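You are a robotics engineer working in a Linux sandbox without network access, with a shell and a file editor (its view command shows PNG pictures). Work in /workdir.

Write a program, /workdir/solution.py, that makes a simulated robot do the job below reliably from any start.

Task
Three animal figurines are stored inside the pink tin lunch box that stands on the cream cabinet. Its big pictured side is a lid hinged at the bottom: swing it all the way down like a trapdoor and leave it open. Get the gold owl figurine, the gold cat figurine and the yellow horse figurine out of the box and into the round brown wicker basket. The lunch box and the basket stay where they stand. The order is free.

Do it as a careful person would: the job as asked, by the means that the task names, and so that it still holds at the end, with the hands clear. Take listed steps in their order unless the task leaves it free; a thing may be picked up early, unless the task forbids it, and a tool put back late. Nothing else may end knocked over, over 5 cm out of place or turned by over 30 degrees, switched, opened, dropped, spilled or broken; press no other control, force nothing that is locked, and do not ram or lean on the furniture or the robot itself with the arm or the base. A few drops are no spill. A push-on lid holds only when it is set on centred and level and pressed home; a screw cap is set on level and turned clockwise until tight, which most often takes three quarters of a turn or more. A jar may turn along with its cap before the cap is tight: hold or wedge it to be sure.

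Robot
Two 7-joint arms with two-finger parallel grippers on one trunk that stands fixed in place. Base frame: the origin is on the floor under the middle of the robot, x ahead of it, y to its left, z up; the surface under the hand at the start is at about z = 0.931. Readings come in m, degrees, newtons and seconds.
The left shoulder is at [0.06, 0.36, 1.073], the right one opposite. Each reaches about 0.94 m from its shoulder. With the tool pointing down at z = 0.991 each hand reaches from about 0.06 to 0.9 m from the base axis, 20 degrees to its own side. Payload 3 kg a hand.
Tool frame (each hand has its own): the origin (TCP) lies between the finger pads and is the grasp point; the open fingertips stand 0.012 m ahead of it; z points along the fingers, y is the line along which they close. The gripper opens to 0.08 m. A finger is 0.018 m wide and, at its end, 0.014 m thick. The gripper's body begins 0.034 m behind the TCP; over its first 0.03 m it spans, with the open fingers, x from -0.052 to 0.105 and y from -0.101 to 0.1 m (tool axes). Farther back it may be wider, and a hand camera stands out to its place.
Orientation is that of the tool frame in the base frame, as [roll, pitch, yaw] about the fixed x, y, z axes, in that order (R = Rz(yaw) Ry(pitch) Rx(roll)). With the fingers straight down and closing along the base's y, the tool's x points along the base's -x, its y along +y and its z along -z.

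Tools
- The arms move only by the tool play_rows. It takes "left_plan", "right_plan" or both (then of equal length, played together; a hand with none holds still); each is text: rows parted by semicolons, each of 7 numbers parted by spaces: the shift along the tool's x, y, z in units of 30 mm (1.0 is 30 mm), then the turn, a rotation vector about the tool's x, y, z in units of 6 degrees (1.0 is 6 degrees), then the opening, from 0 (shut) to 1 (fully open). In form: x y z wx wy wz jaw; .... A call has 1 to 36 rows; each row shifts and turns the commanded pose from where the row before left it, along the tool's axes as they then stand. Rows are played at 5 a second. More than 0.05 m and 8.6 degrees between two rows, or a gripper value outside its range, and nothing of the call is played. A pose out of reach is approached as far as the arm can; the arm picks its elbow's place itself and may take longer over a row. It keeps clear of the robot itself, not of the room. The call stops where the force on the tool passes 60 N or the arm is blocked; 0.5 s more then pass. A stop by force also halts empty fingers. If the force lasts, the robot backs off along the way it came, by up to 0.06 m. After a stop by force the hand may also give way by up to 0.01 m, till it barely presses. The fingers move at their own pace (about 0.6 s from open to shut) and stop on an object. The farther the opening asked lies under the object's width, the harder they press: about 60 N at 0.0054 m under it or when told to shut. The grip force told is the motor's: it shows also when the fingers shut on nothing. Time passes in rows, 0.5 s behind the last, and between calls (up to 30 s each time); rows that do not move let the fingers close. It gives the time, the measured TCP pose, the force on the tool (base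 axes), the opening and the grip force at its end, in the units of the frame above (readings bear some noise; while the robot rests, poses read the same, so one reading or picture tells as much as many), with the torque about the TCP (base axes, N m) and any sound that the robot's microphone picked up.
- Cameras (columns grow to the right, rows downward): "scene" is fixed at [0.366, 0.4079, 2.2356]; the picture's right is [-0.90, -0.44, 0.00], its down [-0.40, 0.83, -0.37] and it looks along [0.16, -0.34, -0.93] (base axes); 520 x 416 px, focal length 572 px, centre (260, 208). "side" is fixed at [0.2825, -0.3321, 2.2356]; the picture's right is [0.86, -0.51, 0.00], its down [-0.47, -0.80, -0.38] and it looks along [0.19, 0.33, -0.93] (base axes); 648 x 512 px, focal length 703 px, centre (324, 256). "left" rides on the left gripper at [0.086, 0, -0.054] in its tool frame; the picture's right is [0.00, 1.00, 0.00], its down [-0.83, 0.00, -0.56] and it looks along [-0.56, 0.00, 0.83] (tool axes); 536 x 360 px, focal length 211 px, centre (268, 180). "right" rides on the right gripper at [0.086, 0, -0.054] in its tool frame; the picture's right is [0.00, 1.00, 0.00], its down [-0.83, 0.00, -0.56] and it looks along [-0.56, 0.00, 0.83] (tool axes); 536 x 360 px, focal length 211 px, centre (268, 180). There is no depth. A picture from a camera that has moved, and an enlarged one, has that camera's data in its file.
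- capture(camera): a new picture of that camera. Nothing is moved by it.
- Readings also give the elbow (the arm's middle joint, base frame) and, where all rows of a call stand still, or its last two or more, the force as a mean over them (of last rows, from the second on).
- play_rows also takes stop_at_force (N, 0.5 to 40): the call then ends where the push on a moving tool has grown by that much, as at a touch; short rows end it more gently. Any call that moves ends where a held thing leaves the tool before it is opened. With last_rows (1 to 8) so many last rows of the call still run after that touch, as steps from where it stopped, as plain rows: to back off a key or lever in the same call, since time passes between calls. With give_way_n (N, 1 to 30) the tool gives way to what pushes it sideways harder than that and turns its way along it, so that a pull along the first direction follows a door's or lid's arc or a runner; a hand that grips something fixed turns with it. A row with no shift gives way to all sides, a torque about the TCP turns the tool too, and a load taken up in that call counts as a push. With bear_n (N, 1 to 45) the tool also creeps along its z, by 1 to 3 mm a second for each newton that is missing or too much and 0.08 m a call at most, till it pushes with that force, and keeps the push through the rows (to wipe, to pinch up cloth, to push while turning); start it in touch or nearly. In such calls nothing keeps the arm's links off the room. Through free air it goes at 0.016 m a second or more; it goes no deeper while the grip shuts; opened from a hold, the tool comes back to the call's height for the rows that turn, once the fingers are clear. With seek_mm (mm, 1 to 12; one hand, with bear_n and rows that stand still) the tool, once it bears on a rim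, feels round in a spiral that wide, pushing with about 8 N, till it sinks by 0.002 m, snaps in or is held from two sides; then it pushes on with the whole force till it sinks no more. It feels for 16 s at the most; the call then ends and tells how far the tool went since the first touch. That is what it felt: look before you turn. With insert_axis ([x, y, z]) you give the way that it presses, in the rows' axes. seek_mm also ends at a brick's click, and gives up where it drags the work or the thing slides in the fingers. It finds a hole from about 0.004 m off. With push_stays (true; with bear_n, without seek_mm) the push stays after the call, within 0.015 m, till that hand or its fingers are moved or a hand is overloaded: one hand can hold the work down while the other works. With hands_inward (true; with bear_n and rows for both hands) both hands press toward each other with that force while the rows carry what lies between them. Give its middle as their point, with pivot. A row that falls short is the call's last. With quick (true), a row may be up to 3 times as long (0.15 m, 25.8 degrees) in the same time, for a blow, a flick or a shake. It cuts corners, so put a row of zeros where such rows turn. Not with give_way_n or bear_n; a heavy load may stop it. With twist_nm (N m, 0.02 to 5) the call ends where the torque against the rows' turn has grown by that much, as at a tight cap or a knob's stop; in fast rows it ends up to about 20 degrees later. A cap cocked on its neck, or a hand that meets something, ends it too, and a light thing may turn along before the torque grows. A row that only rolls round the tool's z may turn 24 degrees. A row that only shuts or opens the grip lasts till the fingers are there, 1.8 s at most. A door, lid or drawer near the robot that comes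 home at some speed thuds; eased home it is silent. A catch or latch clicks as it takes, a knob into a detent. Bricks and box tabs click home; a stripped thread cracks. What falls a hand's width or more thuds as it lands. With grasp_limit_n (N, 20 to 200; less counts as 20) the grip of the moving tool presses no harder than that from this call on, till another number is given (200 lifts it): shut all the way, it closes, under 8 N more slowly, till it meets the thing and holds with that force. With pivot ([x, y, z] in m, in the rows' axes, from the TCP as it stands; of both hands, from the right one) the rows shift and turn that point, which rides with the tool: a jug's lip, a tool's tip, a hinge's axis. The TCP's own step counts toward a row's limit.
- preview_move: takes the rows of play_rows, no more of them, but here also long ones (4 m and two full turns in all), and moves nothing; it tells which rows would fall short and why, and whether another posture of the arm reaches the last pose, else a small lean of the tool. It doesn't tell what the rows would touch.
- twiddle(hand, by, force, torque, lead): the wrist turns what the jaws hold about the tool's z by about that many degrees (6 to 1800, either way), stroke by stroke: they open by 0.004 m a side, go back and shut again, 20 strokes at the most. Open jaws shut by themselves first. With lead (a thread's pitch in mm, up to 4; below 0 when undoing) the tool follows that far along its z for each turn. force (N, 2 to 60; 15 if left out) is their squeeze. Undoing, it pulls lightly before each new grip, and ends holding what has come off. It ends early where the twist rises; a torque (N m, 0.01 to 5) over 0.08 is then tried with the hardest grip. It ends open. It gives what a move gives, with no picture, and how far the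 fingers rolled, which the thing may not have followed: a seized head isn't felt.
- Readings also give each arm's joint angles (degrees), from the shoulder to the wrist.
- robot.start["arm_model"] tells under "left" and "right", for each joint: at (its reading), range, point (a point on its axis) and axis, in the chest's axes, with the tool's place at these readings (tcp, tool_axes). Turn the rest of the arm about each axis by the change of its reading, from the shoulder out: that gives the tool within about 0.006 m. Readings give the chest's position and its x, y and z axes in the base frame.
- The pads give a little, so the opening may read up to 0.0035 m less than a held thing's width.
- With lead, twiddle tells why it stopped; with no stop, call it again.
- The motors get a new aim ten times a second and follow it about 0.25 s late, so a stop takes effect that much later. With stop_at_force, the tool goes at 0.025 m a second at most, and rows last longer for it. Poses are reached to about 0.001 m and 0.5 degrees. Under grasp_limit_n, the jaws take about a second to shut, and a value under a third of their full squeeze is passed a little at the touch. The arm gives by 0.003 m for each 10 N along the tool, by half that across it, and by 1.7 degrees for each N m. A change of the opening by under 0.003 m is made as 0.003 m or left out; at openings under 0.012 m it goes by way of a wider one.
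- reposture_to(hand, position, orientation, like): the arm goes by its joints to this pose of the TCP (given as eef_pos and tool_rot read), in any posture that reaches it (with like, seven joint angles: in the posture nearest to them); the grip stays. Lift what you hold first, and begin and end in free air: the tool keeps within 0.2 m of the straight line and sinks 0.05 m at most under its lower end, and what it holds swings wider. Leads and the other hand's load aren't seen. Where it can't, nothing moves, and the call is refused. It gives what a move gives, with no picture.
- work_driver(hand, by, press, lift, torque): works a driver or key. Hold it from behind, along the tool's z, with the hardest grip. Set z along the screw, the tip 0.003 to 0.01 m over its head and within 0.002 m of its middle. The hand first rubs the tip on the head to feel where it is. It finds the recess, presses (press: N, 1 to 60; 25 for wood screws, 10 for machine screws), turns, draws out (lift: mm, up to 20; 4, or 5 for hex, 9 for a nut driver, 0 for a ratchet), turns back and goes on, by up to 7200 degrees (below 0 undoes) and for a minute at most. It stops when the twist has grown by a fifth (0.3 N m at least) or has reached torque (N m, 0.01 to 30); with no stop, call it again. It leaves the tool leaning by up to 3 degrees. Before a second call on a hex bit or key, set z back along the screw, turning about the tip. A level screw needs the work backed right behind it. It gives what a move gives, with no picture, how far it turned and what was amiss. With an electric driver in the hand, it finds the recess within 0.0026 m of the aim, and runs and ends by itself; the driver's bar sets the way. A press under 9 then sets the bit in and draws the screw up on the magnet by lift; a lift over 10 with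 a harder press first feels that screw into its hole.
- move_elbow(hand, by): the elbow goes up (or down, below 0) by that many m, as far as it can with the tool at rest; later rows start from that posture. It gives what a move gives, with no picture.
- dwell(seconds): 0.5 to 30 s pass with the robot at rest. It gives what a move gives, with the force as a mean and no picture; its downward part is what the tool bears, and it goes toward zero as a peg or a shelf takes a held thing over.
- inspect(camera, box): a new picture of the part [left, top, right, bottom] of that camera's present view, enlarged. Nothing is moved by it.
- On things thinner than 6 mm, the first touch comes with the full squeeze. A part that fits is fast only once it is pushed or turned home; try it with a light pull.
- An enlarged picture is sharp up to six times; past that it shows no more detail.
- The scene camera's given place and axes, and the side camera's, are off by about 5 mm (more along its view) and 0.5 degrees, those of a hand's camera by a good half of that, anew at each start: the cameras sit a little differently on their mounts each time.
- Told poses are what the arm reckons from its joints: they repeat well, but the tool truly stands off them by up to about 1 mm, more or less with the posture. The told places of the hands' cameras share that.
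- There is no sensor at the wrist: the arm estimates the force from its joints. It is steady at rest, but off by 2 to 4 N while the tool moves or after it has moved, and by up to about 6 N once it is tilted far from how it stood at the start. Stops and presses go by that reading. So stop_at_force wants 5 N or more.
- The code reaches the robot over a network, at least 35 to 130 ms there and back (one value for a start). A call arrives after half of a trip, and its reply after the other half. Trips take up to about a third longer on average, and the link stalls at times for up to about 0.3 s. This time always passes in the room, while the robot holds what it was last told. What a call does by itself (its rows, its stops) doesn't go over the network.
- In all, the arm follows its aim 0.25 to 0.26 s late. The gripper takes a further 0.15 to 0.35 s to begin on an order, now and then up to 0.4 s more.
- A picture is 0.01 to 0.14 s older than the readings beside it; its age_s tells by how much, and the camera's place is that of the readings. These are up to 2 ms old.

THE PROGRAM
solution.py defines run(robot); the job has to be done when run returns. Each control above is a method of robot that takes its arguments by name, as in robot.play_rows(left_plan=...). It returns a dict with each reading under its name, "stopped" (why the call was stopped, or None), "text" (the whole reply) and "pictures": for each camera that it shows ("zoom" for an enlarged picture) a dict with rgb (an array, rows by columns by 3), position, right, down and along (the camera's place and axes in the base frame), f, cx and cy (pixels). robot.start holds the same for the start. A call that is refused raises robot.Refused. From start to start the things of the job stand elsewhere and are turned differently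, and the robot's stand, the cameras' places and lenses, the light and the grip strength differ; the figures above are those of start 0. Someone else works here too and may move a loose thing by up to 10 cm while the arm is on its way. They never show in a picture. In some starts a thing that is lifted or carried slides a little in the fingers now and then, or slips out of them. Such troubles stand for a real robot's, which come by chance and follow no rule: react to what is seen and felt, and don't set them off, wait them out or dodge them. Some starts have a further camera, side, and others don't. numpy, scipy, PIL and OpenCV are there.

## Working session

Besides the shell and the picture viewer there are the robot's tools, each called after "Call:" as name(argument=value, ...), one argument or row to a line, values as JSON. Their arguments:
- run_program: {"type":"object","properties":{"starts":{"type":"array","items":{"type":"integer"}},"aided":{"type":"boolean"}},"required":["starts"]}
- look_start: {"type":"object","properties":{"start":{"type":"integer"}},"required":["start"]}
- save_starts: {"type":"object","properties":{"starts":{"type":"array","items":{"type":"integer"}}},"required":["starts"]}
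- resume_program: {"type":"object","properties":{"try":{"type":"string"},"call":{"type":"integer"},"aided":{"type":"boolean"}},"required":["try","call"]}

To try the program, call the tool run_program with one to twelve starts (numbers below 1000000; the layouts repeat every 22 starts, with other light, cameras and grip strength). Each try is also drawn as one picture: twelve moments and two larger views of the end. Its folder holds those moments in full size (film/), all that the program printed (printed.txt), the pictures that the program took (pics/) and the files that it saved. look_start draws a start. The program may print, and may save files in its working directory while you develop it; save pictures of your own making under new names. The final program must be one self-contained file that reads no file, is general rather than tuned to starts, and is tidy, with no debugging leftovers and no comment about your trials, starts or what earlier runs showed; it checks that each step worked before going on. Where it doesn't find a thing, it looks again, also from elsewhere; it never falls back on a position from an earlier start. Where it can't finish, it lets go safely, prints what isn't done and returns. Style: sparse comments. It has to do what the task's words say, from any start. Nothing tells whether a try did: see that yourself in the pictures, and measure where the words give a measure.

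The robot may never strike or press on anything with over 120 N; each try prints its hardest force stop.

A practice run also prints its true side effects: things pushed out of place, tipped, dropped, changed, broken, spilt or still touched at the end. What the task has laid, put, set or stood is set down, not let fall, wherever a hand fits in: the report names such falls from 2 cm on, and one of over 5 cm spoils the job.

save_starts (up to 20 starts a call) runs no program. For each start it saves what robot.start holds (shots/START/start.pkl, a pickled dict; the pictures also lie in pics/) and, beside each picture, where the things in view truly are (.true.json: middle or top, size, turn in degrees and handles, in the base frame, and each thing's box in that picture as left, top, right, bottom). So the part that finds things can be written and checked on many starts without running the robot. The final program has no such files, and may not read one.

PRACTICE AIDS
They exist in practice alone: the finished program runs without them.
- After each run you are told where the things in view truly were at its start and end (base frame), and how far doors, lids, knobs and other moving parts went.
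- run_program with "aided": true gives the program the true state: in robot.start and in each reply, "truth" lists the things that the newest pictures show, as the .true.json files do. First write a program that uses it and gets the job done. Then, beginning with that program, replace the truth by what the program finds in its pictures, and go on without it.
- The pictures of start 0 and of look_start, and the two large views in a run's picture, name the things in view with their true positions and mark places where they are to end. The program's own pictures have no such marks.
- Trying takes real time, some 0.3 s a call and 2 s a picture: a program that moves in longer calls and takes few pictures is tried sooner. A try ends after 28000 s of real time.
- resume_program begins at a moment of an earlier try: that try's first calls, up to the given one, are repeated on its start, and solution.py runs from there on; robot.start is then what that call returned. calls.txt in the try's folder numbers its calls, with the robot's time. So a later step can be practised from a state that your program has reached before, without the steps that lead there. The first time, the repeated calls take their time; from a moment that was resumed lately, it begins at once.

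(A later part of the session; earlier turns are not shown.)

```bash
cd /workdir && cat dev/p3_room.py
```

```text
# ---------------------------------------------------------------- the things of the job

@dataclass
class Grip:
    point: tuple
    width: float
    leeway: float = 0.0  # how far the closing direction may differ from the bearing
    bearing: float = 90.0
    cost: float = 0.0


@dataclass
class Shape:
    """A figurine at nominal size: a round foot and ellipsoids (middle, half axes, pitch); it faces +x."""
    foot_radius: float
    foot_height: float
    parts: list
    grips: list
    plump: bool = False  # the fingers find no hollows in it

    def __post_init__(self):
        half = self.foot_height / 2
        rim = heading(np.arange(0, 360, 30.0)) * (self.foot_radius - half) + half * UP
        balls = [np.column_stack([rim, np.full(len(rim), half)])]
        for middle, size, pitch in self.parts:
            longest, radius = np.argmax(size), np.sort(size)[1]
            reach = turn(EY, pitch)[:, longest] * (size[longest] - radius) * 0.8
            count = 1 if size[longest] < 1.2 * radius else 2 if size[longest] < 2.5 * radius else 3
            balls.append(row_of_balls(middle - reach * (count > 1), middle + reach, radius, count))
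        self.balls = np.vstack(balls)
        self.middles = np.array([middle for middle, _, _ in self.parts])
        self.stretches = np.array([turn(EY, pitch) * size for _, size, pitch in self.parts])
        self.shrinks = np.linalg.inv(self.stretches)
        counts = [int(4 + 550 * size.sum()) for _, size, _ in self.parts]
        self.owners = np.repeat(np.arange(len(counts)), counts)
        self.circles = np.vstack([ring_strokes(0, 1, count) for count in counts])
        self.skin, self.normals = self.surface()
        self.bulk, self.slopes = wrapped(self.skin) if self.plump else (self.skin, self.normals)

    def surface(self):
        """Points spread over the surface, and the normals there; ears and eyes give no hold and have none."""
        points, normals = [], []
        for (middle, size, _), stretch, shrink in zip(self.parts, self.stretches, self.shrinks):
            rays = globe(int(1.7e5 * size.sum() ** 2))
            points.append(middle + rays @ stretch.T)
            normals.append(unit(rays @ shrink) * (size.max() > 0.008))
        outward = heading(np.arange(0, 360, 8.0))
        for height, inset in product((0, self.foot_height), (0, 0.001, 0.004, 0.007)):
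            points.append(outward * (self.foot_radius - inset) + height * UP)
            normals.append(np.tile(UP if height else -UP, (len(outward), 1)) if inset else outward)
        return np.vstack(points), np.vstack(normals)

    def outline(self, eye):
        """Strokes round each part and round the foot, and which of them lie on the silhouette."""
        eyes = np.einsum("pij,pj->pi", self.shrinks, eye - self.middles)
        near = 1 / norm(eyes)[:, None] ** 2
        side = unit(np.cross(eyes, (0.1, 0.2, 1))) * np.sqrt(np.maximum(1 - near, 0.01))
        centres, firsts, seconds = np.einsum("pij,kpj->kpi", self.stretches,
                                             [eyes * near, side, np.cross(unit(eyes), side)])[:, self.owners, None]
        body = (self.middles[self.owners, None] + centres
                + self.circles[..., :1] * firsts + self.circles[..., 1:2] * seconds)
        rings = [ring_strokes(self.foot_height * UP, self.foot_radius, 32),
                 ring_strokes(0, self.foot_radius, 32)[:, ::-1]]
        strokes = np.vstack([body, *rings])
        rays = unit((strokes[:, 0] - eye) @ np.swapaxes(self.shrinks, 1, 2))
        covered = (norm(eyes)[:, None] ** 2 - np.einsum("pni,pi->pn", rays, eyes) ** 2 < 0.98).any(0)
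        if eye[2] < 0:
            sole = eye + (body[:, 0] - eye) * eye[2] / (eye[2] - body[:, 0, 2:])
            covered[:len(body)] |= norm(sole) < self.foot_radius
        wall = rings[1][:, 1] @ eye > self.foot_radius ** 2
        rims = np.concatenate([wall != (eye[2] > self.foot_height), wall != (eye[2] < 0)])
        flipped = len(body) + np.flatnonzero(np.tile(wall, 2))
        strokes[flipped] = strokes[flipped, ::-1]
        return strokes, np.append(np.ones(len(body), bool), rims) & ~covered


def parts(*rows):
    """Ellipsoids given in mm; one on the left side stands for a pair."""
    return [(np.array([x, side, z]) / 1000, np.array(size) / 1000, pitch)
            for (x, y, z), size, pitch in rows for side in sorted({y, -abs(y)})]


SHAPES = {
    "horse": Shape(0.0207, 0.006,
                   parts(((0.5, 0, 41.5), (23.5, 8.7, 9), 0), ((16.5, 0, 58), (9, 5, 16), 28),
                         ((31, 0, 70), (13, 4.5, 6), 21), ((21, 3.5, 78), (1.8, 1.4, 4), 0),
                         ((16.3, 5.4, 23), (2.7, 3, 17), 0), ((-15, 5.4, 23), (2.7, 3, 17), 0),
                         ((-22, 0, 36.5), (2.6, 2, 11), 0), ((0, 0, 47.5), (6, 8.7, 4.3), 0)),
                   [Grip((0.021, 0, 0.063), 0.011), Grip((0.005, 0, 0.043), 0.017),
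                    Grip((0, 0, 0.042), 0.048, bearing=0, cost=2)]),
    "cat": Shape(0.0232, 0.0075,
                 parts(((-2, 0, 31.7), (18.7, 17.3, 26), 0), ((5.6, 0, 67.5), (13.5, 14.5, 13), 0),
                       ((5, 9, 83), (3, 3.3, 7.7), 0), ((15.7, 7, 21), (4.4, 3.7, 14.4), 0),
                       ((-17.5, -13, 30), (2.7, 2.5, 20), 0)),
                 [Grip((0.0035, 0, 0.0665), 0.03, 30), Grip((-0.002, 0, 0.035), 0.039, 15, cost=1)], plump=True),
    "owl": Shape(0.0203, 0.0075,
                 parts(((0, 0, 32), (17, 18.7, 25.4), 0), ((1.3, 0, 63.5), (14.8, 16.7, 14), 0),
                       ((0.6, 12.5, 78), (2.3, 2.5, 6.5), 0), ((14, 8, 65), (2.7, 5.7, 6.3), 0)),
                 [Grip((0.0013, 0, 0.0635), 0.0335, 90), Grip((0, 0, 0.032), 0.037, 90)], plump=True),
}


@dataclass
class Figure:
    name: str
    frame: np.ndarray
    scale: float = 1.0

    @property
    def shape(self):
        return SHAPES[self.name]

    @property
    def middle(self):
        return self.frame[:3, 3] + 0.036 * self.scale * self.frame[:3, 2]

    @property
    def upright(self):
        return self.frame[2, 2] > 0.95

    def balls(self):
        return placed(self.frame, self.shape.balls * self.scale)

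    def shifted(self, by):
        return Figure(self.name, shifted(self.frame, by), self.scale)

    def changed(self, by):
        axes = turn(by[3:6], 1) @ self.frame[:3, :3]
        place = self.middle + by[:3] - 0.036 * self.scale * axes[:, 2]
        return Figure(self.name, pose(place, axes), self.scale + by[6])

    def outline(self, eye):
        strokes, shown = self.shape.outline(to_local(self.frame, eye) / self.scale)
        return to_world(self.frame, strokes * self.scale), shown


@dataclass
class Box:
    """Its frame lies in the middle of the hinge, x into the box, z up. Sizes are nominal, times scale."""
    frame: np.ndarray
    scale: float
    angle: float
    HALF, FRONT, BACK, TOP, LID, WALL, HINGE = 0.1065, 0.0032, 0.0873, 0.1706, 0.1706, 0.0013, 0.005

    def up_lid(self, angle):
        return self.frame[:3, :3] @ turn(EY, -angle) @ UP

    def lid_frame(self):
        return self.frame @ pose(np.zeros(3), turn(EY, -self.angle))

    def point(self, *local):
        return self.frame[:3, 3] + self.frame[:3, :3] @ local

    def inland(self, points):
        """How far the points lie inside the ground plan of the box and its open lid."""
        x, y, _ = np.moveaxis(to_local(self.frame, points) / self.scale, -1, 0)
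        return np.minimum.reduce([x + self.LID, self.BACK - x, self.HALF - np.abs(y)])

    def holds(self, figure):
        return self.inland(figure.middle) > 0 and to_local(self.frame, figure.middle)[0] > -0.025

    def distance(self, points):
        local = to_local(self.frame, points) / self.scale
        low, high = np.array([(self.FRONT, -self.HALF, -self.HINGE), (self.BACK, self.HALF, self.TOP)])
        hollow = block_distance(local, low + (-1, 0.002, 0.002), high - 0.002)
        walls = np.maximum(block_distance(local, low, high), -hollow)
        walls = np.where(hollow < 0, np.hypot(hollow, excess(self.FRONT, local[..., 0])), walls)
        handle = block_distance(local, (0.04, -0.048, self.TOP), (0.05, 0.048, self.TOP + 0.029))
        return np.minimum(walls, handle) * self.scale

    def lid_distance(self, points):
        local = to_local(self.lid_frame(), points) / self.scale
        return block_distance(local, (-0.002, -self.HALF, 0), (0.002, self.HALF, self.LID)) * self.scale

    def changed(self, by):
        frame = pose(self.frame[:3, 3] + by[:3], turn(UP, by[3]) @ self.frame[:3, :3])
        return Box(frame, self.scale + by[4], self.angle + by[5])

    def outline(self, eye):
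        """Strokes along the edges, and which of them can show from the eye."""
        body, facing = block_strokes((self.FRONT, -self.HALF, -self.HINGE), (self.BACK, self.HALF, self.TOP),
                                     to_local(self.frame, eye) / self.scale, (7, 14, 12))
        near_rim = (body[:, 0, 0] == self.FRONT) & (facing == 2)
        body[near_rim] = np.clip(body[near_rim], (0, self.WALL - self.HALF, -1),
                                 (1, self.HALF - self.WALL, self.TOP - self.WALL))
        shown = (facing > 0) & (body[:, 0, 2] > 0)
        lid, facing = block_strokes((-self.WALL, -self.HALF, 0), (self.WALL, self.HALF, self.LID),
                                    to_local(self.lid_frame(), eye) / self.scale, (0, 14, 12))
        return (np.vstack([to_world(self.frame, body * self.scale), to_world(self.lid_frame(), lid * self.scale)]),
                np.append(shown, (facing == 1) & (lid[:, 0, 2] > 0)))


@dataclass
class Basket:
    foot: np.ndarray
    radius: float
    height: float
    TAPER, FLOOR, WALL = 0.81, 0.005, 0.004

    def covers(self, points, share=1.0):
        return norm((points - self.foot)[..., :2]) < share * self.radius

    def holds(self, figure):
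        return self.covers(figure.middle, 0.8) and figure.middle[2] < self.foot[2] + self.height

    def distance(self, points):
        local = points - self.foot
        flat = np.stack([norm(local[..., :2]), local[..., 2]], -1)
        half = self.WALL / 2
        base = np.array([self.TAPER * self.radius - half, 0])
        wall = np.array([self.radius - half, self.height - half]) - base
        share = np.clip((flat - base) @ wall / (wall @ wall), 0, 1)
        return norm(flat - base - share[..., None] * wall) - half

    def changed(self, by):
        return Basket(self.foot + (*by[:2], 0), self.radius + by[2], self.height + by[3])

    def outline(self, eye):
        """The outer edge of the far rim, the inner edge of the near one, and the wall's outline."""
        top, away = self.foot + self.height * UP, eye - self.foot
        level = self.radius * (self.TAPER + (1 - self.TAPER) * away[2] / self.height)
        grazing = np.degrees(np.arccos(min(level / norm(away[:2]), 1)))
        bearing = np.degrees(np.arctan2(away[1], away[0]))
        rings = [ring_strokes(top, self.radius, 48), ring_strokes(top, self.radius - self.WALL, 48),
                 ring_strokes(self.foot, self.TAPER * self.radius, 48)]
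        near = np.abs((np.arange(48) * 7.5 - bearing + 180) % 360 - 180) < grazing
        sides = [line_strokes(self.foot + self.TAPER * self.radius * side, top + self.radius * side, 6)
                 for side in heading(bearing + np.array([-grazing, grazing]))]
        return np.vstack(rings + sides), np.concatenate([~near, near, near, np.full(12, grazing > 25)])


@dataclass
class Room:
    """What the arms have to keep clear of. The shelf fills x > 0, y > 0 of its frame."""
    table: float
    box: Box = None
    basket: Basket = None
    shelf: np.ndarray = None
    figures: dict = field(default_factory=dict)
    top: np.ndarray = None  # a frame on the cabinet's top
    edges: tuple = None  # its front, back and right edge in that frame
    with_lid: bool = True

    def without(self, name):
        return replace(self, figures={key: figure for key, figure in self.figures.items() if key != name})

    def with_thing(self, thing):
        if isinstance(thing, Figure):
            return self.without(thing.name)
        return replace(self, box=thing) if isinstance(thing, Box) else replace(self, basket=None)

    def move_box(self, box):
        """Figurines go along with a clear shift; a slight one is taken as a better measurement."""
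        for name, figure in self.figures.items():
            if self.box.inland(figure.middle) > 0 and norm(box.frame[:3, 3] - self.box.frame[:3, 3]) > 0.012:
                self.figures[name] = replace(figure, frame=box.frame @ np.linalg.inv(self.box.frame) @ figure.frame)
        self.box, self.table = box, box.frame[2, 3] - Box.HINGE

    def move_basket(self, basket):
        for name, figure in self.figures.items():
            if self.basket.holds(figure):
                self.figures[name] = figure.shifted(basket.foot - self.basket.foot)
        self.basket = basket

    def shelf_distance(self, points):
        if self.shelf is None:
            return np.full(points.shape[:-1], np.inf)
        return block_distance(to_local(self.shelf, points), (0, 0, -3), (3, 3, 3))

    def distance(self, points, floors=True):
        flat = points.reshape(-1, 3)
        gap = self.shelf_distance(flat)
        if floors:
            gap = np.minimum(gap, flat[:, 2] - self.table)
        things = [(f.middle, 0.15, lambda p, balls=f.balls(): balls_distance(p, balls)) for f in self.figures.values()]
        if self.box:
            things.append((self.box.frame[:3, 3], 0.36, self.box.distance))
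            if self.with_lid and floors:
                things.append((self.box.frame[:3, 3], 0.34, self.box.lid_distance))
        if self.basket:
            things.append((self.basket.foot, 0.26, self.basket.distance))
        for middle, reach, distance in things:
            near = norm(flat - middle) < reach
            gap[near] = np.minimum(gap[near], distance(flat[near]))
        return gap.reshape(points.shape[:-1])

    def level(self, points):
        """Height of what a thing at each of the points would rest on."""
        x = to_local(self.box.frame, points)[..., 0]
        on_tin = np.where(x > 0, 0.002, Box.HINGE + 0.001 - x * np.cos(np.radians(self.box.angle)))
        return self.table + np.where(self.basket.covers(points), Basket.FLOOR, on_tin * (self.box.inland(points) > 0))

    def inland(self, points):
        """How far the points lie inside the edges of the cabinet's top, or of the open lid."""
        x, y, _ = np.moveaxis(to_local(self.top, points), -1, 0)
        front, back, right = self.edges
        return np.maximum(np.minimum.reduce([x - front, back - x, y - right]), self.box.inland(points))

    def shows(self, eye, points):
        """Which of the points aren't hidden from the eye."""
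        way, gone, free = unit(eye - points), np.full(len(points), 0.005), np.ones(len(points), bool)
        things = replace(self, table=-1.0, shelf=None)
        for _ in range(24):
            gap = things.distance(points + np.minimum(gone, norm(eye - points))[:, None] * way)
            free &= gap > 0.0004
            gone += np.maximum(gap, 0.0025)
        return free

    def clearance(self, tools, balls, floors=True):
        return (self.distance(to_world(tools, balls[:, :3]), floors) - balls[:, 3]).min(-1)
```

```bash
cd /workdir && cat dev/p5_plan.py
```

```text
# ---------------------------------------------------------------- planning the lid and the transfers

LIFTS = (0.026, 0.018, 0.01)
EASY, RISKY = 7, 13  # costs of a transfer


def lid_stroke(box, lean, aside, flip):
    """Tool poses and openings: into the gap behind the lid, then down with the lid resting on the near finger."""
    hinge = box.frame[:3, 3] + aside * box.frame[:3, 1]
    length = box.LID * box.scale

    def tool(tip, tilt):
        return aim(tip + TIP * box.up_lid(tilt), -box.up_lid(tilt), flip * box.frame[:3, 1])

    lid_edge = hinge + length * box.up_lid(box.angle) + 0.002 * box.up_lid(box.angle - 90)
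    box_edge = hinge + box.scale * box.frame[:3, :3] @ (box.FRONT, 0, box.TOP)
    inward = box.up_lid(lean - 90)
    play = min(((box_edge - lid_edge) @ inward - FINGER) / 2, 0.008)
    opening = 0.022
    middle = lid_edge + (play - opening / 2) * inward
    poses = [tool(middle + back * box.up_lid(lean), lean) for back in (0.05, 0.008, -0.013)]
    openings = [opening] * 3
    # Half way down the hand stands still and the opening fingers lower the lid; this keeps the palm off the top.
    first, halfway, opened, last = np.clip(box.angle + np.array([8, 8, 18, 18]), (0, 35, 45, 82.5), 82.5)
    stages = [(first, lean, opening, 0.016), (halfway, 40, opening, 0.016), (opened, 40, FULL_OPEN, 0.016),
              (opened, 40, FULL_OPEN, 0.016), (last, 35, FULL_OPEN, 0.012)]
    for before, after, count in zip(stages, stages[1:], (10, 10, 3, 14)):
        for angle, tilt, opening, depth in np.linspace(before, after, count):
            edge = hinge + length * box.up_lid(angle) - 0.002 * box.up_lid(angle - 90)
            poses.append(tool(edge - depth * box.up_lid(tilt) + opening / 2 * box.up_lid(tilt - 90), tilt))
            openings.append(opening)
    return poses, openings


def plan_lid(rig, room):
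    """The lean, place and flip for the lid's stroke, the hand for it and the posture to begin in."""
    options = list(product((10, 18, 25), (0.04, -0.04, 0.075, -0.075), (1, -1)))
    paths = np.array([lid_stroke(room.box, *option)[0] for option in options])[:, [0, 2, 5, 9, 12, 22, 30, 35, 39]]
    bare = replace(room, with_lid=False)
    gaps = bare.clearance(paths[:, :-2], PALM).min(1)
    costs = 0.04 * np.array(options)[:, 0] + 5 * cramped(gaps, 0.015)
    index, hand, posture = rig.choose(bare, paths, costs)
    return options[index], hand, posture


@dataclass
class Transfer:
    """One pick and place, as poses of the tool."""
    hand: str
    posture: np.ndarray
    ready: np.ndarray
    grasp: np.ndarray
    width: float
    opening: float
    cost: float
    lifted_posture: np.ndarray
    way: list = None
    goal: np.ndarray = None
    fall: float = 0.0
    basket: Basket = None  # where the basket stood when a goal in it was chosen


def cost_of(transfer):
    return transfer.cost if transfer else np.inf


def backed_off(tools, by=0.06):
    return shifted(tools, -by * tools[..., :3, 2])


def stand_offs(room, tools):
    """For each grasp, the nearest pose behind it at which the open hand is in free air."""
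    ladder = np.stack([shifted(backed_off(tools, 0.06 + by), by / 3 * UP) for by in (0, 0.02, 0.04, 0.06, 0.09)], 1)
    return ladder[range(len(tools)), np.minimum(room.clearance(ladder, HAND_OUTLINE), 0.02).argmax(1)]


def grasp_poses(figure, from_above):
    """Tool poses that grip the upright figurine, each with the width there and a cost."""
    axes = figure.frame[:3, :3]
    for grip in figure.shape.grips:
        point = figure.frame[:3, 3] + figure.scale * axes @ grip.point
        if from_above:
            step, leans, shorts = 15.0, range(-30, 31, 10), (0.0, 0.004)
        else:
            step, leans, shorts = 7.5, (*range(-85, -39, 5), *range(40, 86, 5)), (-0.002, 0.001)
        closings = [axes @ heading(grip.bearing + by) for by in np.arange(-90, 90, step) if abs(by) <= grip.leeway]
        for closing, sign, lean, short in product(closings, (1, -1), leans, shorts):
            y = sign * closing
            z = turn(y, lean) @ unit(y * y[2] - UP)
            yield aim(point - short * z, z, np.cross(y, z)), grip.width * figure.scale, grip.cost + 150 * short


def plain_grasps(room, figure, from_above):
    """Grasps of an upright figurine at which the hand fits in, as arrays: tool poses, widths, openings and costs."""
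    tools, widths, costs = map(np.array, zip(*grasp_poses(figure, from_above)))
    others = room.without(figure.name)
    ways = np.stack([backed_off(tools, by) for by in (0, 0.015, 0.035, 0.06)], 1)
    palm = np.minimum(room.clearance(ways, PALM).min(1),
                      (room.shelf_distance(to_world(ways, PALM[:, :3])) - PALM[:, 3]).min((1, 2)) / 2.5)
    openings, best = np.zeros(len(tools)), np.full(len(tools), -1.0)
    for width, play in product(set(widths), (0.002, 0.003, 0.004, 0.006, 0.010)):
        some = np.flatnonzero((widths == width) & (palm > 0.002))
        fingers = others.clearance(ways[some, :3], finger_balls(width + 2 * play)).min(1, initial=1)
        better = np.minimum(fingers, play) > best[some]
        best[some[better]], openings[some[better]] = np.minimum(fingers, play)[better], width + 2 * play
    costs = costs + 4 * cramped(palm, 0.012) + 4 * cramped(best, 0.007)
    keep = [i for i in np.argsort(costs) if best[i] > 0]
    return tools[keep], widths[keep], openings[keep], costs[keep]


def contacts(seen, skin, normals):
    """The skin as seen from each tool, and for each finger: where it would touch, the normal there, and how far out
    it has to pass."""
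    points = to_world(seen, skin).astype(np.float32)
    x, y, z = np.moveaxis(points, -1, 0)
    sides = np.array([y, -y]) - ((np.abs(x) > 0.009) | (z > TIP - 0.002))
    reach = sides - 0.6 * excess(-0.007, z)
    weights = np.exp(np.maximum(reach - reach.max(-1, keepdims=True), -0.02) / 0.001)
    weights /= weights.sum(-1, keepdims=True)
    touches = np.einsum("snp,npi->sni", weights, points)
    touches[..., 1] = reach.max(-1) * [[1], [-1]]
    normals = np.einsum("nij,snj->sni", seen[:, :3, :3], weights @ normals)
    return points, touches, normals / np.maximum(norm(normals), 0.8)[..., None], sides.max(-1)


def pinch(figure, depth, tools):
    """Centres the tools on what lies between their fingers. A grip costs more near the pads' edges, on slopes, if
    the figurine meets the palm, and if it can't hang down by the given depth."""
    shape, seen = figure.shape, np.linalg.inv(tools) @ figure.frame
    points, touches, normals, sides = contacts(seen, shape.skin * figure.scale, shape.normals)
    _, _, slopes, passes = contacts(seen, shape.bulk * figure.scale, shape.slopes)
    x, _, z = np.moveaxis(points, -1, 0)
    line, ends = unit(touches[0] - touches[1] + 0.002 * EY), touches[..., 1] + (passes - sides) * [[1], [-1]]
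    middle, widths = ends.mean(0), ends[0] - ends[1]
    openings = 2 * (passes - [middle, -middle]).max(0) + 0.008
    edgy = 300 * excess(np.abs(touches[..., ::2]), 0.004).sum(-1) + 0.4e6 * excess(touches[..., 2], 0.001) ** 2
    costs = ((edgy + 80 * excess(0.91, np.abs(slopes[..., 1]))).sum(0) + 50 * (widths < 0.005)
             + 12 * (3 - line[:, 1] - ((normals[0] - normals[1]) * line).sum(-1))
             + 25 * norm((figure.middle - tools[:, :3, 3])[:, :2]) + 1000 * excess(openings, FULL_OPEN)
             + 1000 * excess(-0.031, (z + (np.abs(x) > 0.025)).min(-1))
             + 150 * excess(depth, (0.85 * z + 0.5 * np.abs(x)).max(-1)))
    return tools @ pose(np.outer(middle, EY)), widths, np.clip(openings, 0, FULL_OPEN), costs


def bred_grasps(room, figure, depth, random):
    """Grasps of any kind, bred from random ones, for a figurine that lies or stands in a corner."""
    others, hand = room.without(figure.name), np.vstack([PALM, finger_balls(0), grown(WRIST, 0.012)])
    sides = np.sign(hand[:, 1]) * (np.arange(len(hand)) >= len(PALM))

    def rated(tools):
        tools, widths, openings, costs = pinch(figure, depth, tools)
        ways = np.stack([shifted(tools, 0.003 * UP), *(backed_off(tools, by) for by in (0, 0.02, 0.05))], 1)
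        opened = hand[:, :3] + openings[:, None, None, None] / 2 * np.outer(sides, EY)
        gaps = others.distance(to_world(ways, opened)) - hand[:, 3]
        least = gaps.min((1, 2))
        costs += 8 * cramped(least.clip(-0.003), 0.006) + 100 * excess(0.001, gaps).sum((1, 2))
        return [tools, widths, openings, costs, least]

    def elite(columns, count):
        order = np.argsort(columns[3])
        kinds = np.round(columns[0][order, :3] * (2, 0, 14, 50))
        return [column[order[np.sort(np.unique(kinds, axis=0, return_index=True)[1])[:count]]] for column in columns]

    count = 3000
    yaws = random.uniform(-1, 1, count) * (70 if room.box.holds(figure) else 180)
    axes = (room.box.frame[:3, :3] @ turn(UP, yaws) @ turn(EY, random.uniform(90, 180, count))
            @ turn(UP, random.normal(0, 15, count) + random.choice((0, 180), count)))
    best = rated(pose(to_world(figure.frame, random.choice(figure.shape.skin * figure.scale, count)), axes))
    for count, step in zip(np.geomspace(600, 200, 30).astype(int), np.geomspace(1, 0.25, 30)):
        best = elite(best, count)
        parents = best[0][(len(best[0]) * random.random(450) ** 1.5).astype(int)]
        shifts, turns = random.normal(0, step, (2, len(parents), 3))
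        best = [np.concatenate(pair) for pair in zip(best, rated(parents @ pose(0.003 * shifts, turn(turns, 7))))]
    tools, widths, openings, costs, gaps = elite(best, 300)
    keep = (gaps > 0) & (costs < max(costs[gaps > 0].min(initial=34) + 6, 16))
    return tools[keep], widths[keep], openings[keep], costs[keep]


def reachable_grasps(rig, room, grasps):
    """The best grasps for each hand and each lean of the tool."""
    tools, widths, openings, costs = (column[:300] for column in grasps)
    if not len(tools):
        return []
    paths = np.stack([stand_offs(room, tools), backed_off(tools), tools, shifted(tools, 0.015 * UP)], 1)
    kinds = np.round(np.column_stack([tools[:, 2, 0] * 10, tools[:, 2, 3] * 500]))
    found = []
    for hand in HANDS:
        first, last, cost = rig.best_postures(room, hand, paths)
        cost, taken = cost + costs, []
        for i in np.argsort(cost)[:np.isfinite(cost).sum()]:
            if taken.count(tuple(kinds[i])) < 2:
                taken.append(tuple(kinds[i]))
                found.append(Transfer(hand, first[i], paths[i, 0], tools[i], widths[i], openings[i], cost[i], last[i]))
    return sorted(found, key=cost_of)


def in_hand(figure, tool):
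    return placed(np.linalg.inv(tool), figure.balls())


def resting(tools, load, level):
    """The tool poses raised or lowered so that the load just touches the level."""
    lowest = (to_world(tools, load[:, :3])[..., 2] - load[:, 3]).min(-1)
    return shifted(tools, np.multiply.outer(level - lowest, UP))


def basket_spots(room, figure, anywhere):
    """Places on the basket's floor, with costs: near the wall and close up, to leave room for the rest."""
    basket = room.basket
    ring = (basket.TAPER * basket.radius - basket.WALL - 0.03) * heading(np.arange(0, 360, 20.0))
    spots = basket.foot + np.vstack([ring, 1.17 * ring, 0.5 * ring[::2], np.zeros(3)])
    costs = np.repeat((0, 0.5, 1.5, 2), (18, 18, 9, 1))
    inside = [other.balls() for other in room.without(figure.name).figures.values() if basket.holds(other)]
    if inside:
        gap = balls_distance(spots * (1, 1, 0), np.vstack(inside) * (1, 1, 0, 1)) - figure.shape.foot_radius
        costs += 150 * excess(0.008, gap) + 100 * excess(gap, 0.01) * (len(inside) == 1)
    keep = np.flatnonzero(costs < costs.min() + (3 if anywhere else 0.45))
    keep = keep[::1 + len(keep) // (20 if anywhere else 8)]
    return spots[keep], costs[keep]


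def basket_goals(rig, room, figure, transfer, spots, spot_costs):
    """Ways to end the transfer in the basket, with the figurine as low and as upright as the hand allows."""
    basket, others = room.basket, room.without(figure.name)
    load = in_hand(figure, transfer.grasp)
    hand = np.vstack([grown(PALM, 0.003), grown(finger_balls(transfer.width + 0.012), 0.001), load])
    grasp, middle = transfer.grasp[:3, :3], to_local(transfer.grasp, figure.middle)
    axis = grasp.T @ figure.frame[:3, 2]
    plumb = aim(np.zeros(3), -UP, np.cross(UP, grasp[:, 1]))[:3, :3]
    tilted = [grasp] if figure.upright else plumb @ turn(EY, np.array([-32, -16, 0, 16, 32]))
    options = list(product(tilted, range(-160, 161, 20), range(len(spots))))
    options = [options[i] for i in rig.random.permutation(len(options))[:400]]
    axes = turn(UP, [yaw for _, yaw, _ in options]) @ np.array([axes for axes, _, _ in options])
    tools = resting(pose(spots[[spot for _, _, spot in options]] - axes @ middle, axes), load,
                    basket.foot[2] + basket.FLOOR)
    costs = np.array([spot_costs[spot] + 0.004 * abs(yaw) for _, yaw, spot in options]) + 1 - axes[:, 2] @ axis
    found, waiting = [], np.flatnonzero(rig.arms[transfer.hand].within_reach(tools))
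    outside = replace(others, basket=None, figures={}).clearance(tools[waiting], PALM, floors=False)
    costs[waiting] += 3 * cramped(outside, 0.02)
    waiting = waiting[outside > 0.005]
    for fall in (0, 0.003, 0.006, 0.009, 0.012, 0.016, 0.022, 0.03, 0.038):
        raised = shifted(tools[waiting], fall * UP)
        fits = Room(room.table, basket=basket).clearance(raised, hand, floors=False) > 0
        fits[fits] = others.clearance(raised[fits], hand, floors=False) > 0
        found += [replace(transfer, goal=goal, fall=fall, basket=basket, cost=transfer.cost + cost + 250 * fall)
                  for goal, cost in zip(raised[fits], costs[waiting[fits]])]
        waiting = waiting[~fits]
        if len(found) > 30:
            break
    return found


def ways_to_basket(room, figure, transfer):
    """Corner points of the carry: straight across, round the box's corner, or over the box."""
    load = in_hand(figure, transfer.grasp)
    ends = np.array([transfer.grasp, transfer.goal])
    up, over = resting(ends, load, room.basket.foot[2] + room.basket.height + 0.03)
    start, end = to_local(room.box.frame, ends[:, :3, 3])
    corner = between(up, over, 2)[0]
    corner[:2, 3] = to_world(room.box.frame, np.array([(min(start[0], -0.13), end[1], 0)]))[0, :2]
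    high = resting(ends, load, room.table + 0.235)
    return [([up, between(up, over, 2)[0], over], 0.0), ([up, corner, over], 0.3), ([*high, over], 1.5)]


def best_carry(rig, room, figure, transfers):
    """The cheapest of the transfers whose way is clear for load, hand and arm."""
    others, best = room.without(figure.name), None
    transfers = sorted(transfers, key=cost_of)
    for first in range(0, len(transfers), 90):
        if cost_of(best) < transfers[first].cost + 0.7:
            break
        for hand in HANDS:
            batch, paths = [], []
            for transfer in transfers[first:first + 90]:
                if transfer.hand != hand:
                    continue
                corners = [transfer.grasp, *transfer.way, transfer.goal]
                path = np.array([step for a, b in zip(corners, corners[1:]) for step in between(a, b, 10)])
                load = in_hand(figure, transfer.grasp)
                palm, gaps = (others.clearance(path, balls, floors=False) for balls in (PALM, load))
                if palm.min() > min(palm[0] - 0.002, 0.001) and gaps.min() > min(gaps[0], 0) - 0.001:
                    tight = 4 * cramped(np.minimum(palm, gaps)[-31:-10].min(), 0.028)
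                    batch.append(replace(transfer, cost=transfer.cost + tight))
                    paths.append(path[1::2])
            if batch:
                starts = np.array([transfer.lifted_posture for transfer in batch])
                costs = rig.track(others, hand, starts, np.array(paths))[2] + [transfer.cost for transfer in batch]
                if costs.min() < cost_of(best):
                    best = replace(batch[costs.argmin()], cost=costs.min())
    return best


def plan_to_basket(rig, room, figure, grasps, anywhere):
    spots = basket_spots(room, figure, anywhere)
    goals = [goal for transfer in grasps for goal in basket_goals(rig, room, figure, transfer, *spots)]
    goals = sorted(goals, key=cost_of)[:300]
    return best_carry(rig, room, figure, [replace(goal, way=way, cost=goal.cost + cost)
                                          for goal in goals for way, cost in ways_to_basket(room, figure, goal)])


def plan_to_lid(rig, room, figure, grasps):
    """Draws the figurine out onto the open lid, where it can be gripped from above."""
    box, options = room.box, []
    side = np.sign(to_local(box.frame, room.basket.foot)[1])
    inward = to_local(box.frame, figure.balls()[:, :3])[:, 0].max()
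    outward = -np.clip(inward + 0.027, 0, 0.13) * box.frame[:3, 0]
    # A foot that touches the lid's edge would take the box along, so it is swung inward before the lift.
    swing = turn(box.frame[:3, 1], -5 * (figure.upright and box.holds(figure) and inward < 0.055))
    spots = ((0.125, 0.045, 0), (0.125, 0, 0.3), (0.10, 0.045, 0.8), (0.125, -0.045, 1))
    for transfer, (out, aside, cost), yaw, lift in product(grasps[:16], spots, (0, -20, 20), LIFTS):
        spot = to_world(box.lid_frame(), box.scale * np.array([(0.002, side * aside, out)]))[0]
        grasp, axes = transfer.grasp, turn(UP, yaw) @ transfer.grasp[:3, :3]
        goal = resting(pose(spot - axes @ to_local(grasp, figure.middle), axes), in_hand(figure, grasp), spot[2])
        swung = pose(grasp[:3, 3] + 0.003 * UP, swing @ grasp[:3, :3])
        way = [swung, shifted(swung, (lift - 0.003) * UP), shifted(grasp, max(lift, 0.016) * UP + outward),
               shifted(goal, 0.02 * UP)]
        options.append(replace(transfer, way=way, goal=goal, cost=transfer.cost + cost + 0.01 * abs(yaw) - 60 * lift))
    return best_carry(rig, room, figure, options)


def plan_forward(rig, room, figure, grasps):
    """Draws a figurine from the back of the box to its front, when the hand has no room to lift it."""
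    balls, options = figure.balls(), []
    by = (to_local(room.box.frame, balls[:, :3])[:, 0] - balls[:, 3]).min() - 0.005
    for transfer, aside in product(grasps[:16] if by > 0.006 else [], (0, -0.4, 0.4)):
        ends = [transfer.grasp, shifted(transfer.grasp, by * room.box.frame[:3, :3] @ (-1, aside, 0))]
        cost = 1 + 30 * abs(to_local(room.box.frame, ends[1][:3, 3])[1])
        options.append(replace(transfer, way=[shifted(end, 0.003 * UP) for end in ends], goal=ends[1],
                               cost=transfer.cost + cost))
    return best_carry(rig, room, figure, options)


def plan_stage(rig, room, figure, grasps):
    grasps = reachable_grasps(rig, room, grasps)
    staged = plan_to_lid(rig, room, figure, grasps)
    if cost_of(staged) > RISKY and room.box.holds(figure):
        return min(staged, plan_forward(rig, room, figure, grasps), key=cost_of)
    return staged


def plan_transfer(rig, room, figure, turns_had):
    """Into the basket if the hand can get low enough there with it, else to a better place on the lid.
    The more turns the figurine has had, the harder the ways that are taken."""
    direct, staged, inside = None, None, room.box.holds(figure)
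    if not inside:
        if figure.upright:
            grasps = reachable_grasps(rig, room, plain_grasps(room, figure, True))
        else:
            grasps = reachable_grasps(rig, room, bred_grasps(room, figure, room.basket.height - 0.03, rig.random))[:24]
        for anywhere in (False, True):
            direct = plan_to_basket(rig, room, figure, grasps, anywhere) or direct
            if direct and direct.fall < (0.017 if anywhere else 0.01):
                return direct
        if direct and (turns_had > 1 or norm(figure.middle - room.box.point(-0.12, 0, 0.03)) < 0.06):
            return direct
    if figure.upright:
        staged = plan_stage(rig, room, figure, plain_grasps(room, figure, False))
    if cost_of(staged) > EASY:
        staged = min(staged, plan_stage(rig, room, figure, bred_grasps(room, figure, 0, rig.random)), key=cost_of)
    if inside and cost_of(staged) > EASY and not turns_had:
        raise Stuck(f"the {figure.name} is hard to get at")
    if not (staged or direct):
        raise Stuck(f"no way found to take the {figure.name}")
    return staged or direct


def plan_onward(rig, room, figure, transfer):
    """A new way into the basket for a figurine that is already held."""
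    held = replace(transfer, grasp=rig.tool(transfer.hand), lifted_posture=rig.joints(transfer.hand))
    onward = plan_to_basket(rig, room, figure, [held], True)
    if not onward:
        raise Trouble("the basket can't be reached with this grip")
    return onward


def plan_retreat(room, tool, opening):
    """Two steps up or back, whichever leaves the hand more room."""
    balls, ways = np.vstack([PALM, finger_balls(opening)]), []
    for first in (shifted(tool, 0.055 * UP), backed_off(tool, 0.055)):
        for second in (shifted(first, 0.04 * UP), backed_off(first, 0.04)):
            gaps = room.clearance(np.array(between(tool, first, 6) + between(first, second, 3)), balls)
            ways.append((np.minimum(gaps, 0.01).sum(), [first, second]))
    return max(ways, key=SCORE)[1]


def plan_views(rig, room, mount, target, radius, elevation):
    """A hand and two postures in which its camera sees the surroundings of the target from different sides."""
    cameras, costs = [], []
    bearings = np.arange(90, 270, 15) + rig.random.uniform(0, 15)
    distance = np.clip(2.3 * radius, 0.23, 0.34)
    for bearing, height, farther, roll in product(bearings, (25, 38, 52, 68), (0, 0.04), (0, 180)):
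        away = room.box.frame[:3, :3] @ turn(UP, bearing) @ turn(EY, -height)
        camera = aim(target + (distance + farther) * away[:, 0], -away[:, 0], turn(away[:, 0], roll) @ -away[:, 1])
        cameras.append(camera @ pose(np.zeros(3), turn(EX, -8)))
        costs.append(0.02 * abs(height - elevation) + 0.005 * abs(bearing - 180) + 5 * farther)
    tools = np.array(cameras) @ np.linalg.inv(mount)
    eyes = np.array(cameras)[:, :3, 3]
    keep = ((room.clearance(tools, HAND_OUTLINE) > 0.035)
            & (room.shelf_distance(np.linspace(eyes, target, 8)[:-1]).min(0) > 0.02))
    tools, eyes, costs = tools[keep], eyes[keep], np.array(costs)[keep]
    marks = np.vstack([target, target + 0.6 * radius * heading(np.arange(0, 360, 45.0))])
    shown = replace(room, figures={}).shows(np.repeat(eyes, len(marks), 0), np.tile(marks, (len(eyes), 1)))
    costs -= 4 * shown.reshape(-1, len(marks)).mean(1)
    apart = np.degrees(norm(unit(eyes - target)[:, None] - unit(eyes - target)))
    offers = [(np.inf, None, None)]
    for hand in HANDS if len(tools) else ():
        q, _, cost = rig.best_postures(room, hand, tools[:, None], 6)
        cost += costs + 0.5 * rig.parked(hand)
        pairs = cost[:, None] + cost + 0.15 * excess(42, apart) + 0.004 * norm(q[:, None] - q)
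        pair = q[list(np.unravel_index(pairs.argmin(), pairs.shape))]
        offers.append((pairs.min(), hand, pair[np.argsort(norm(pair - rig.joints(hand)))]))
    cost, hand, postures = min(offers, key=SCORE)
    if not np.isfinite(cost):
        raise Stuck("no clear place to look from")
    return hand, postures
```

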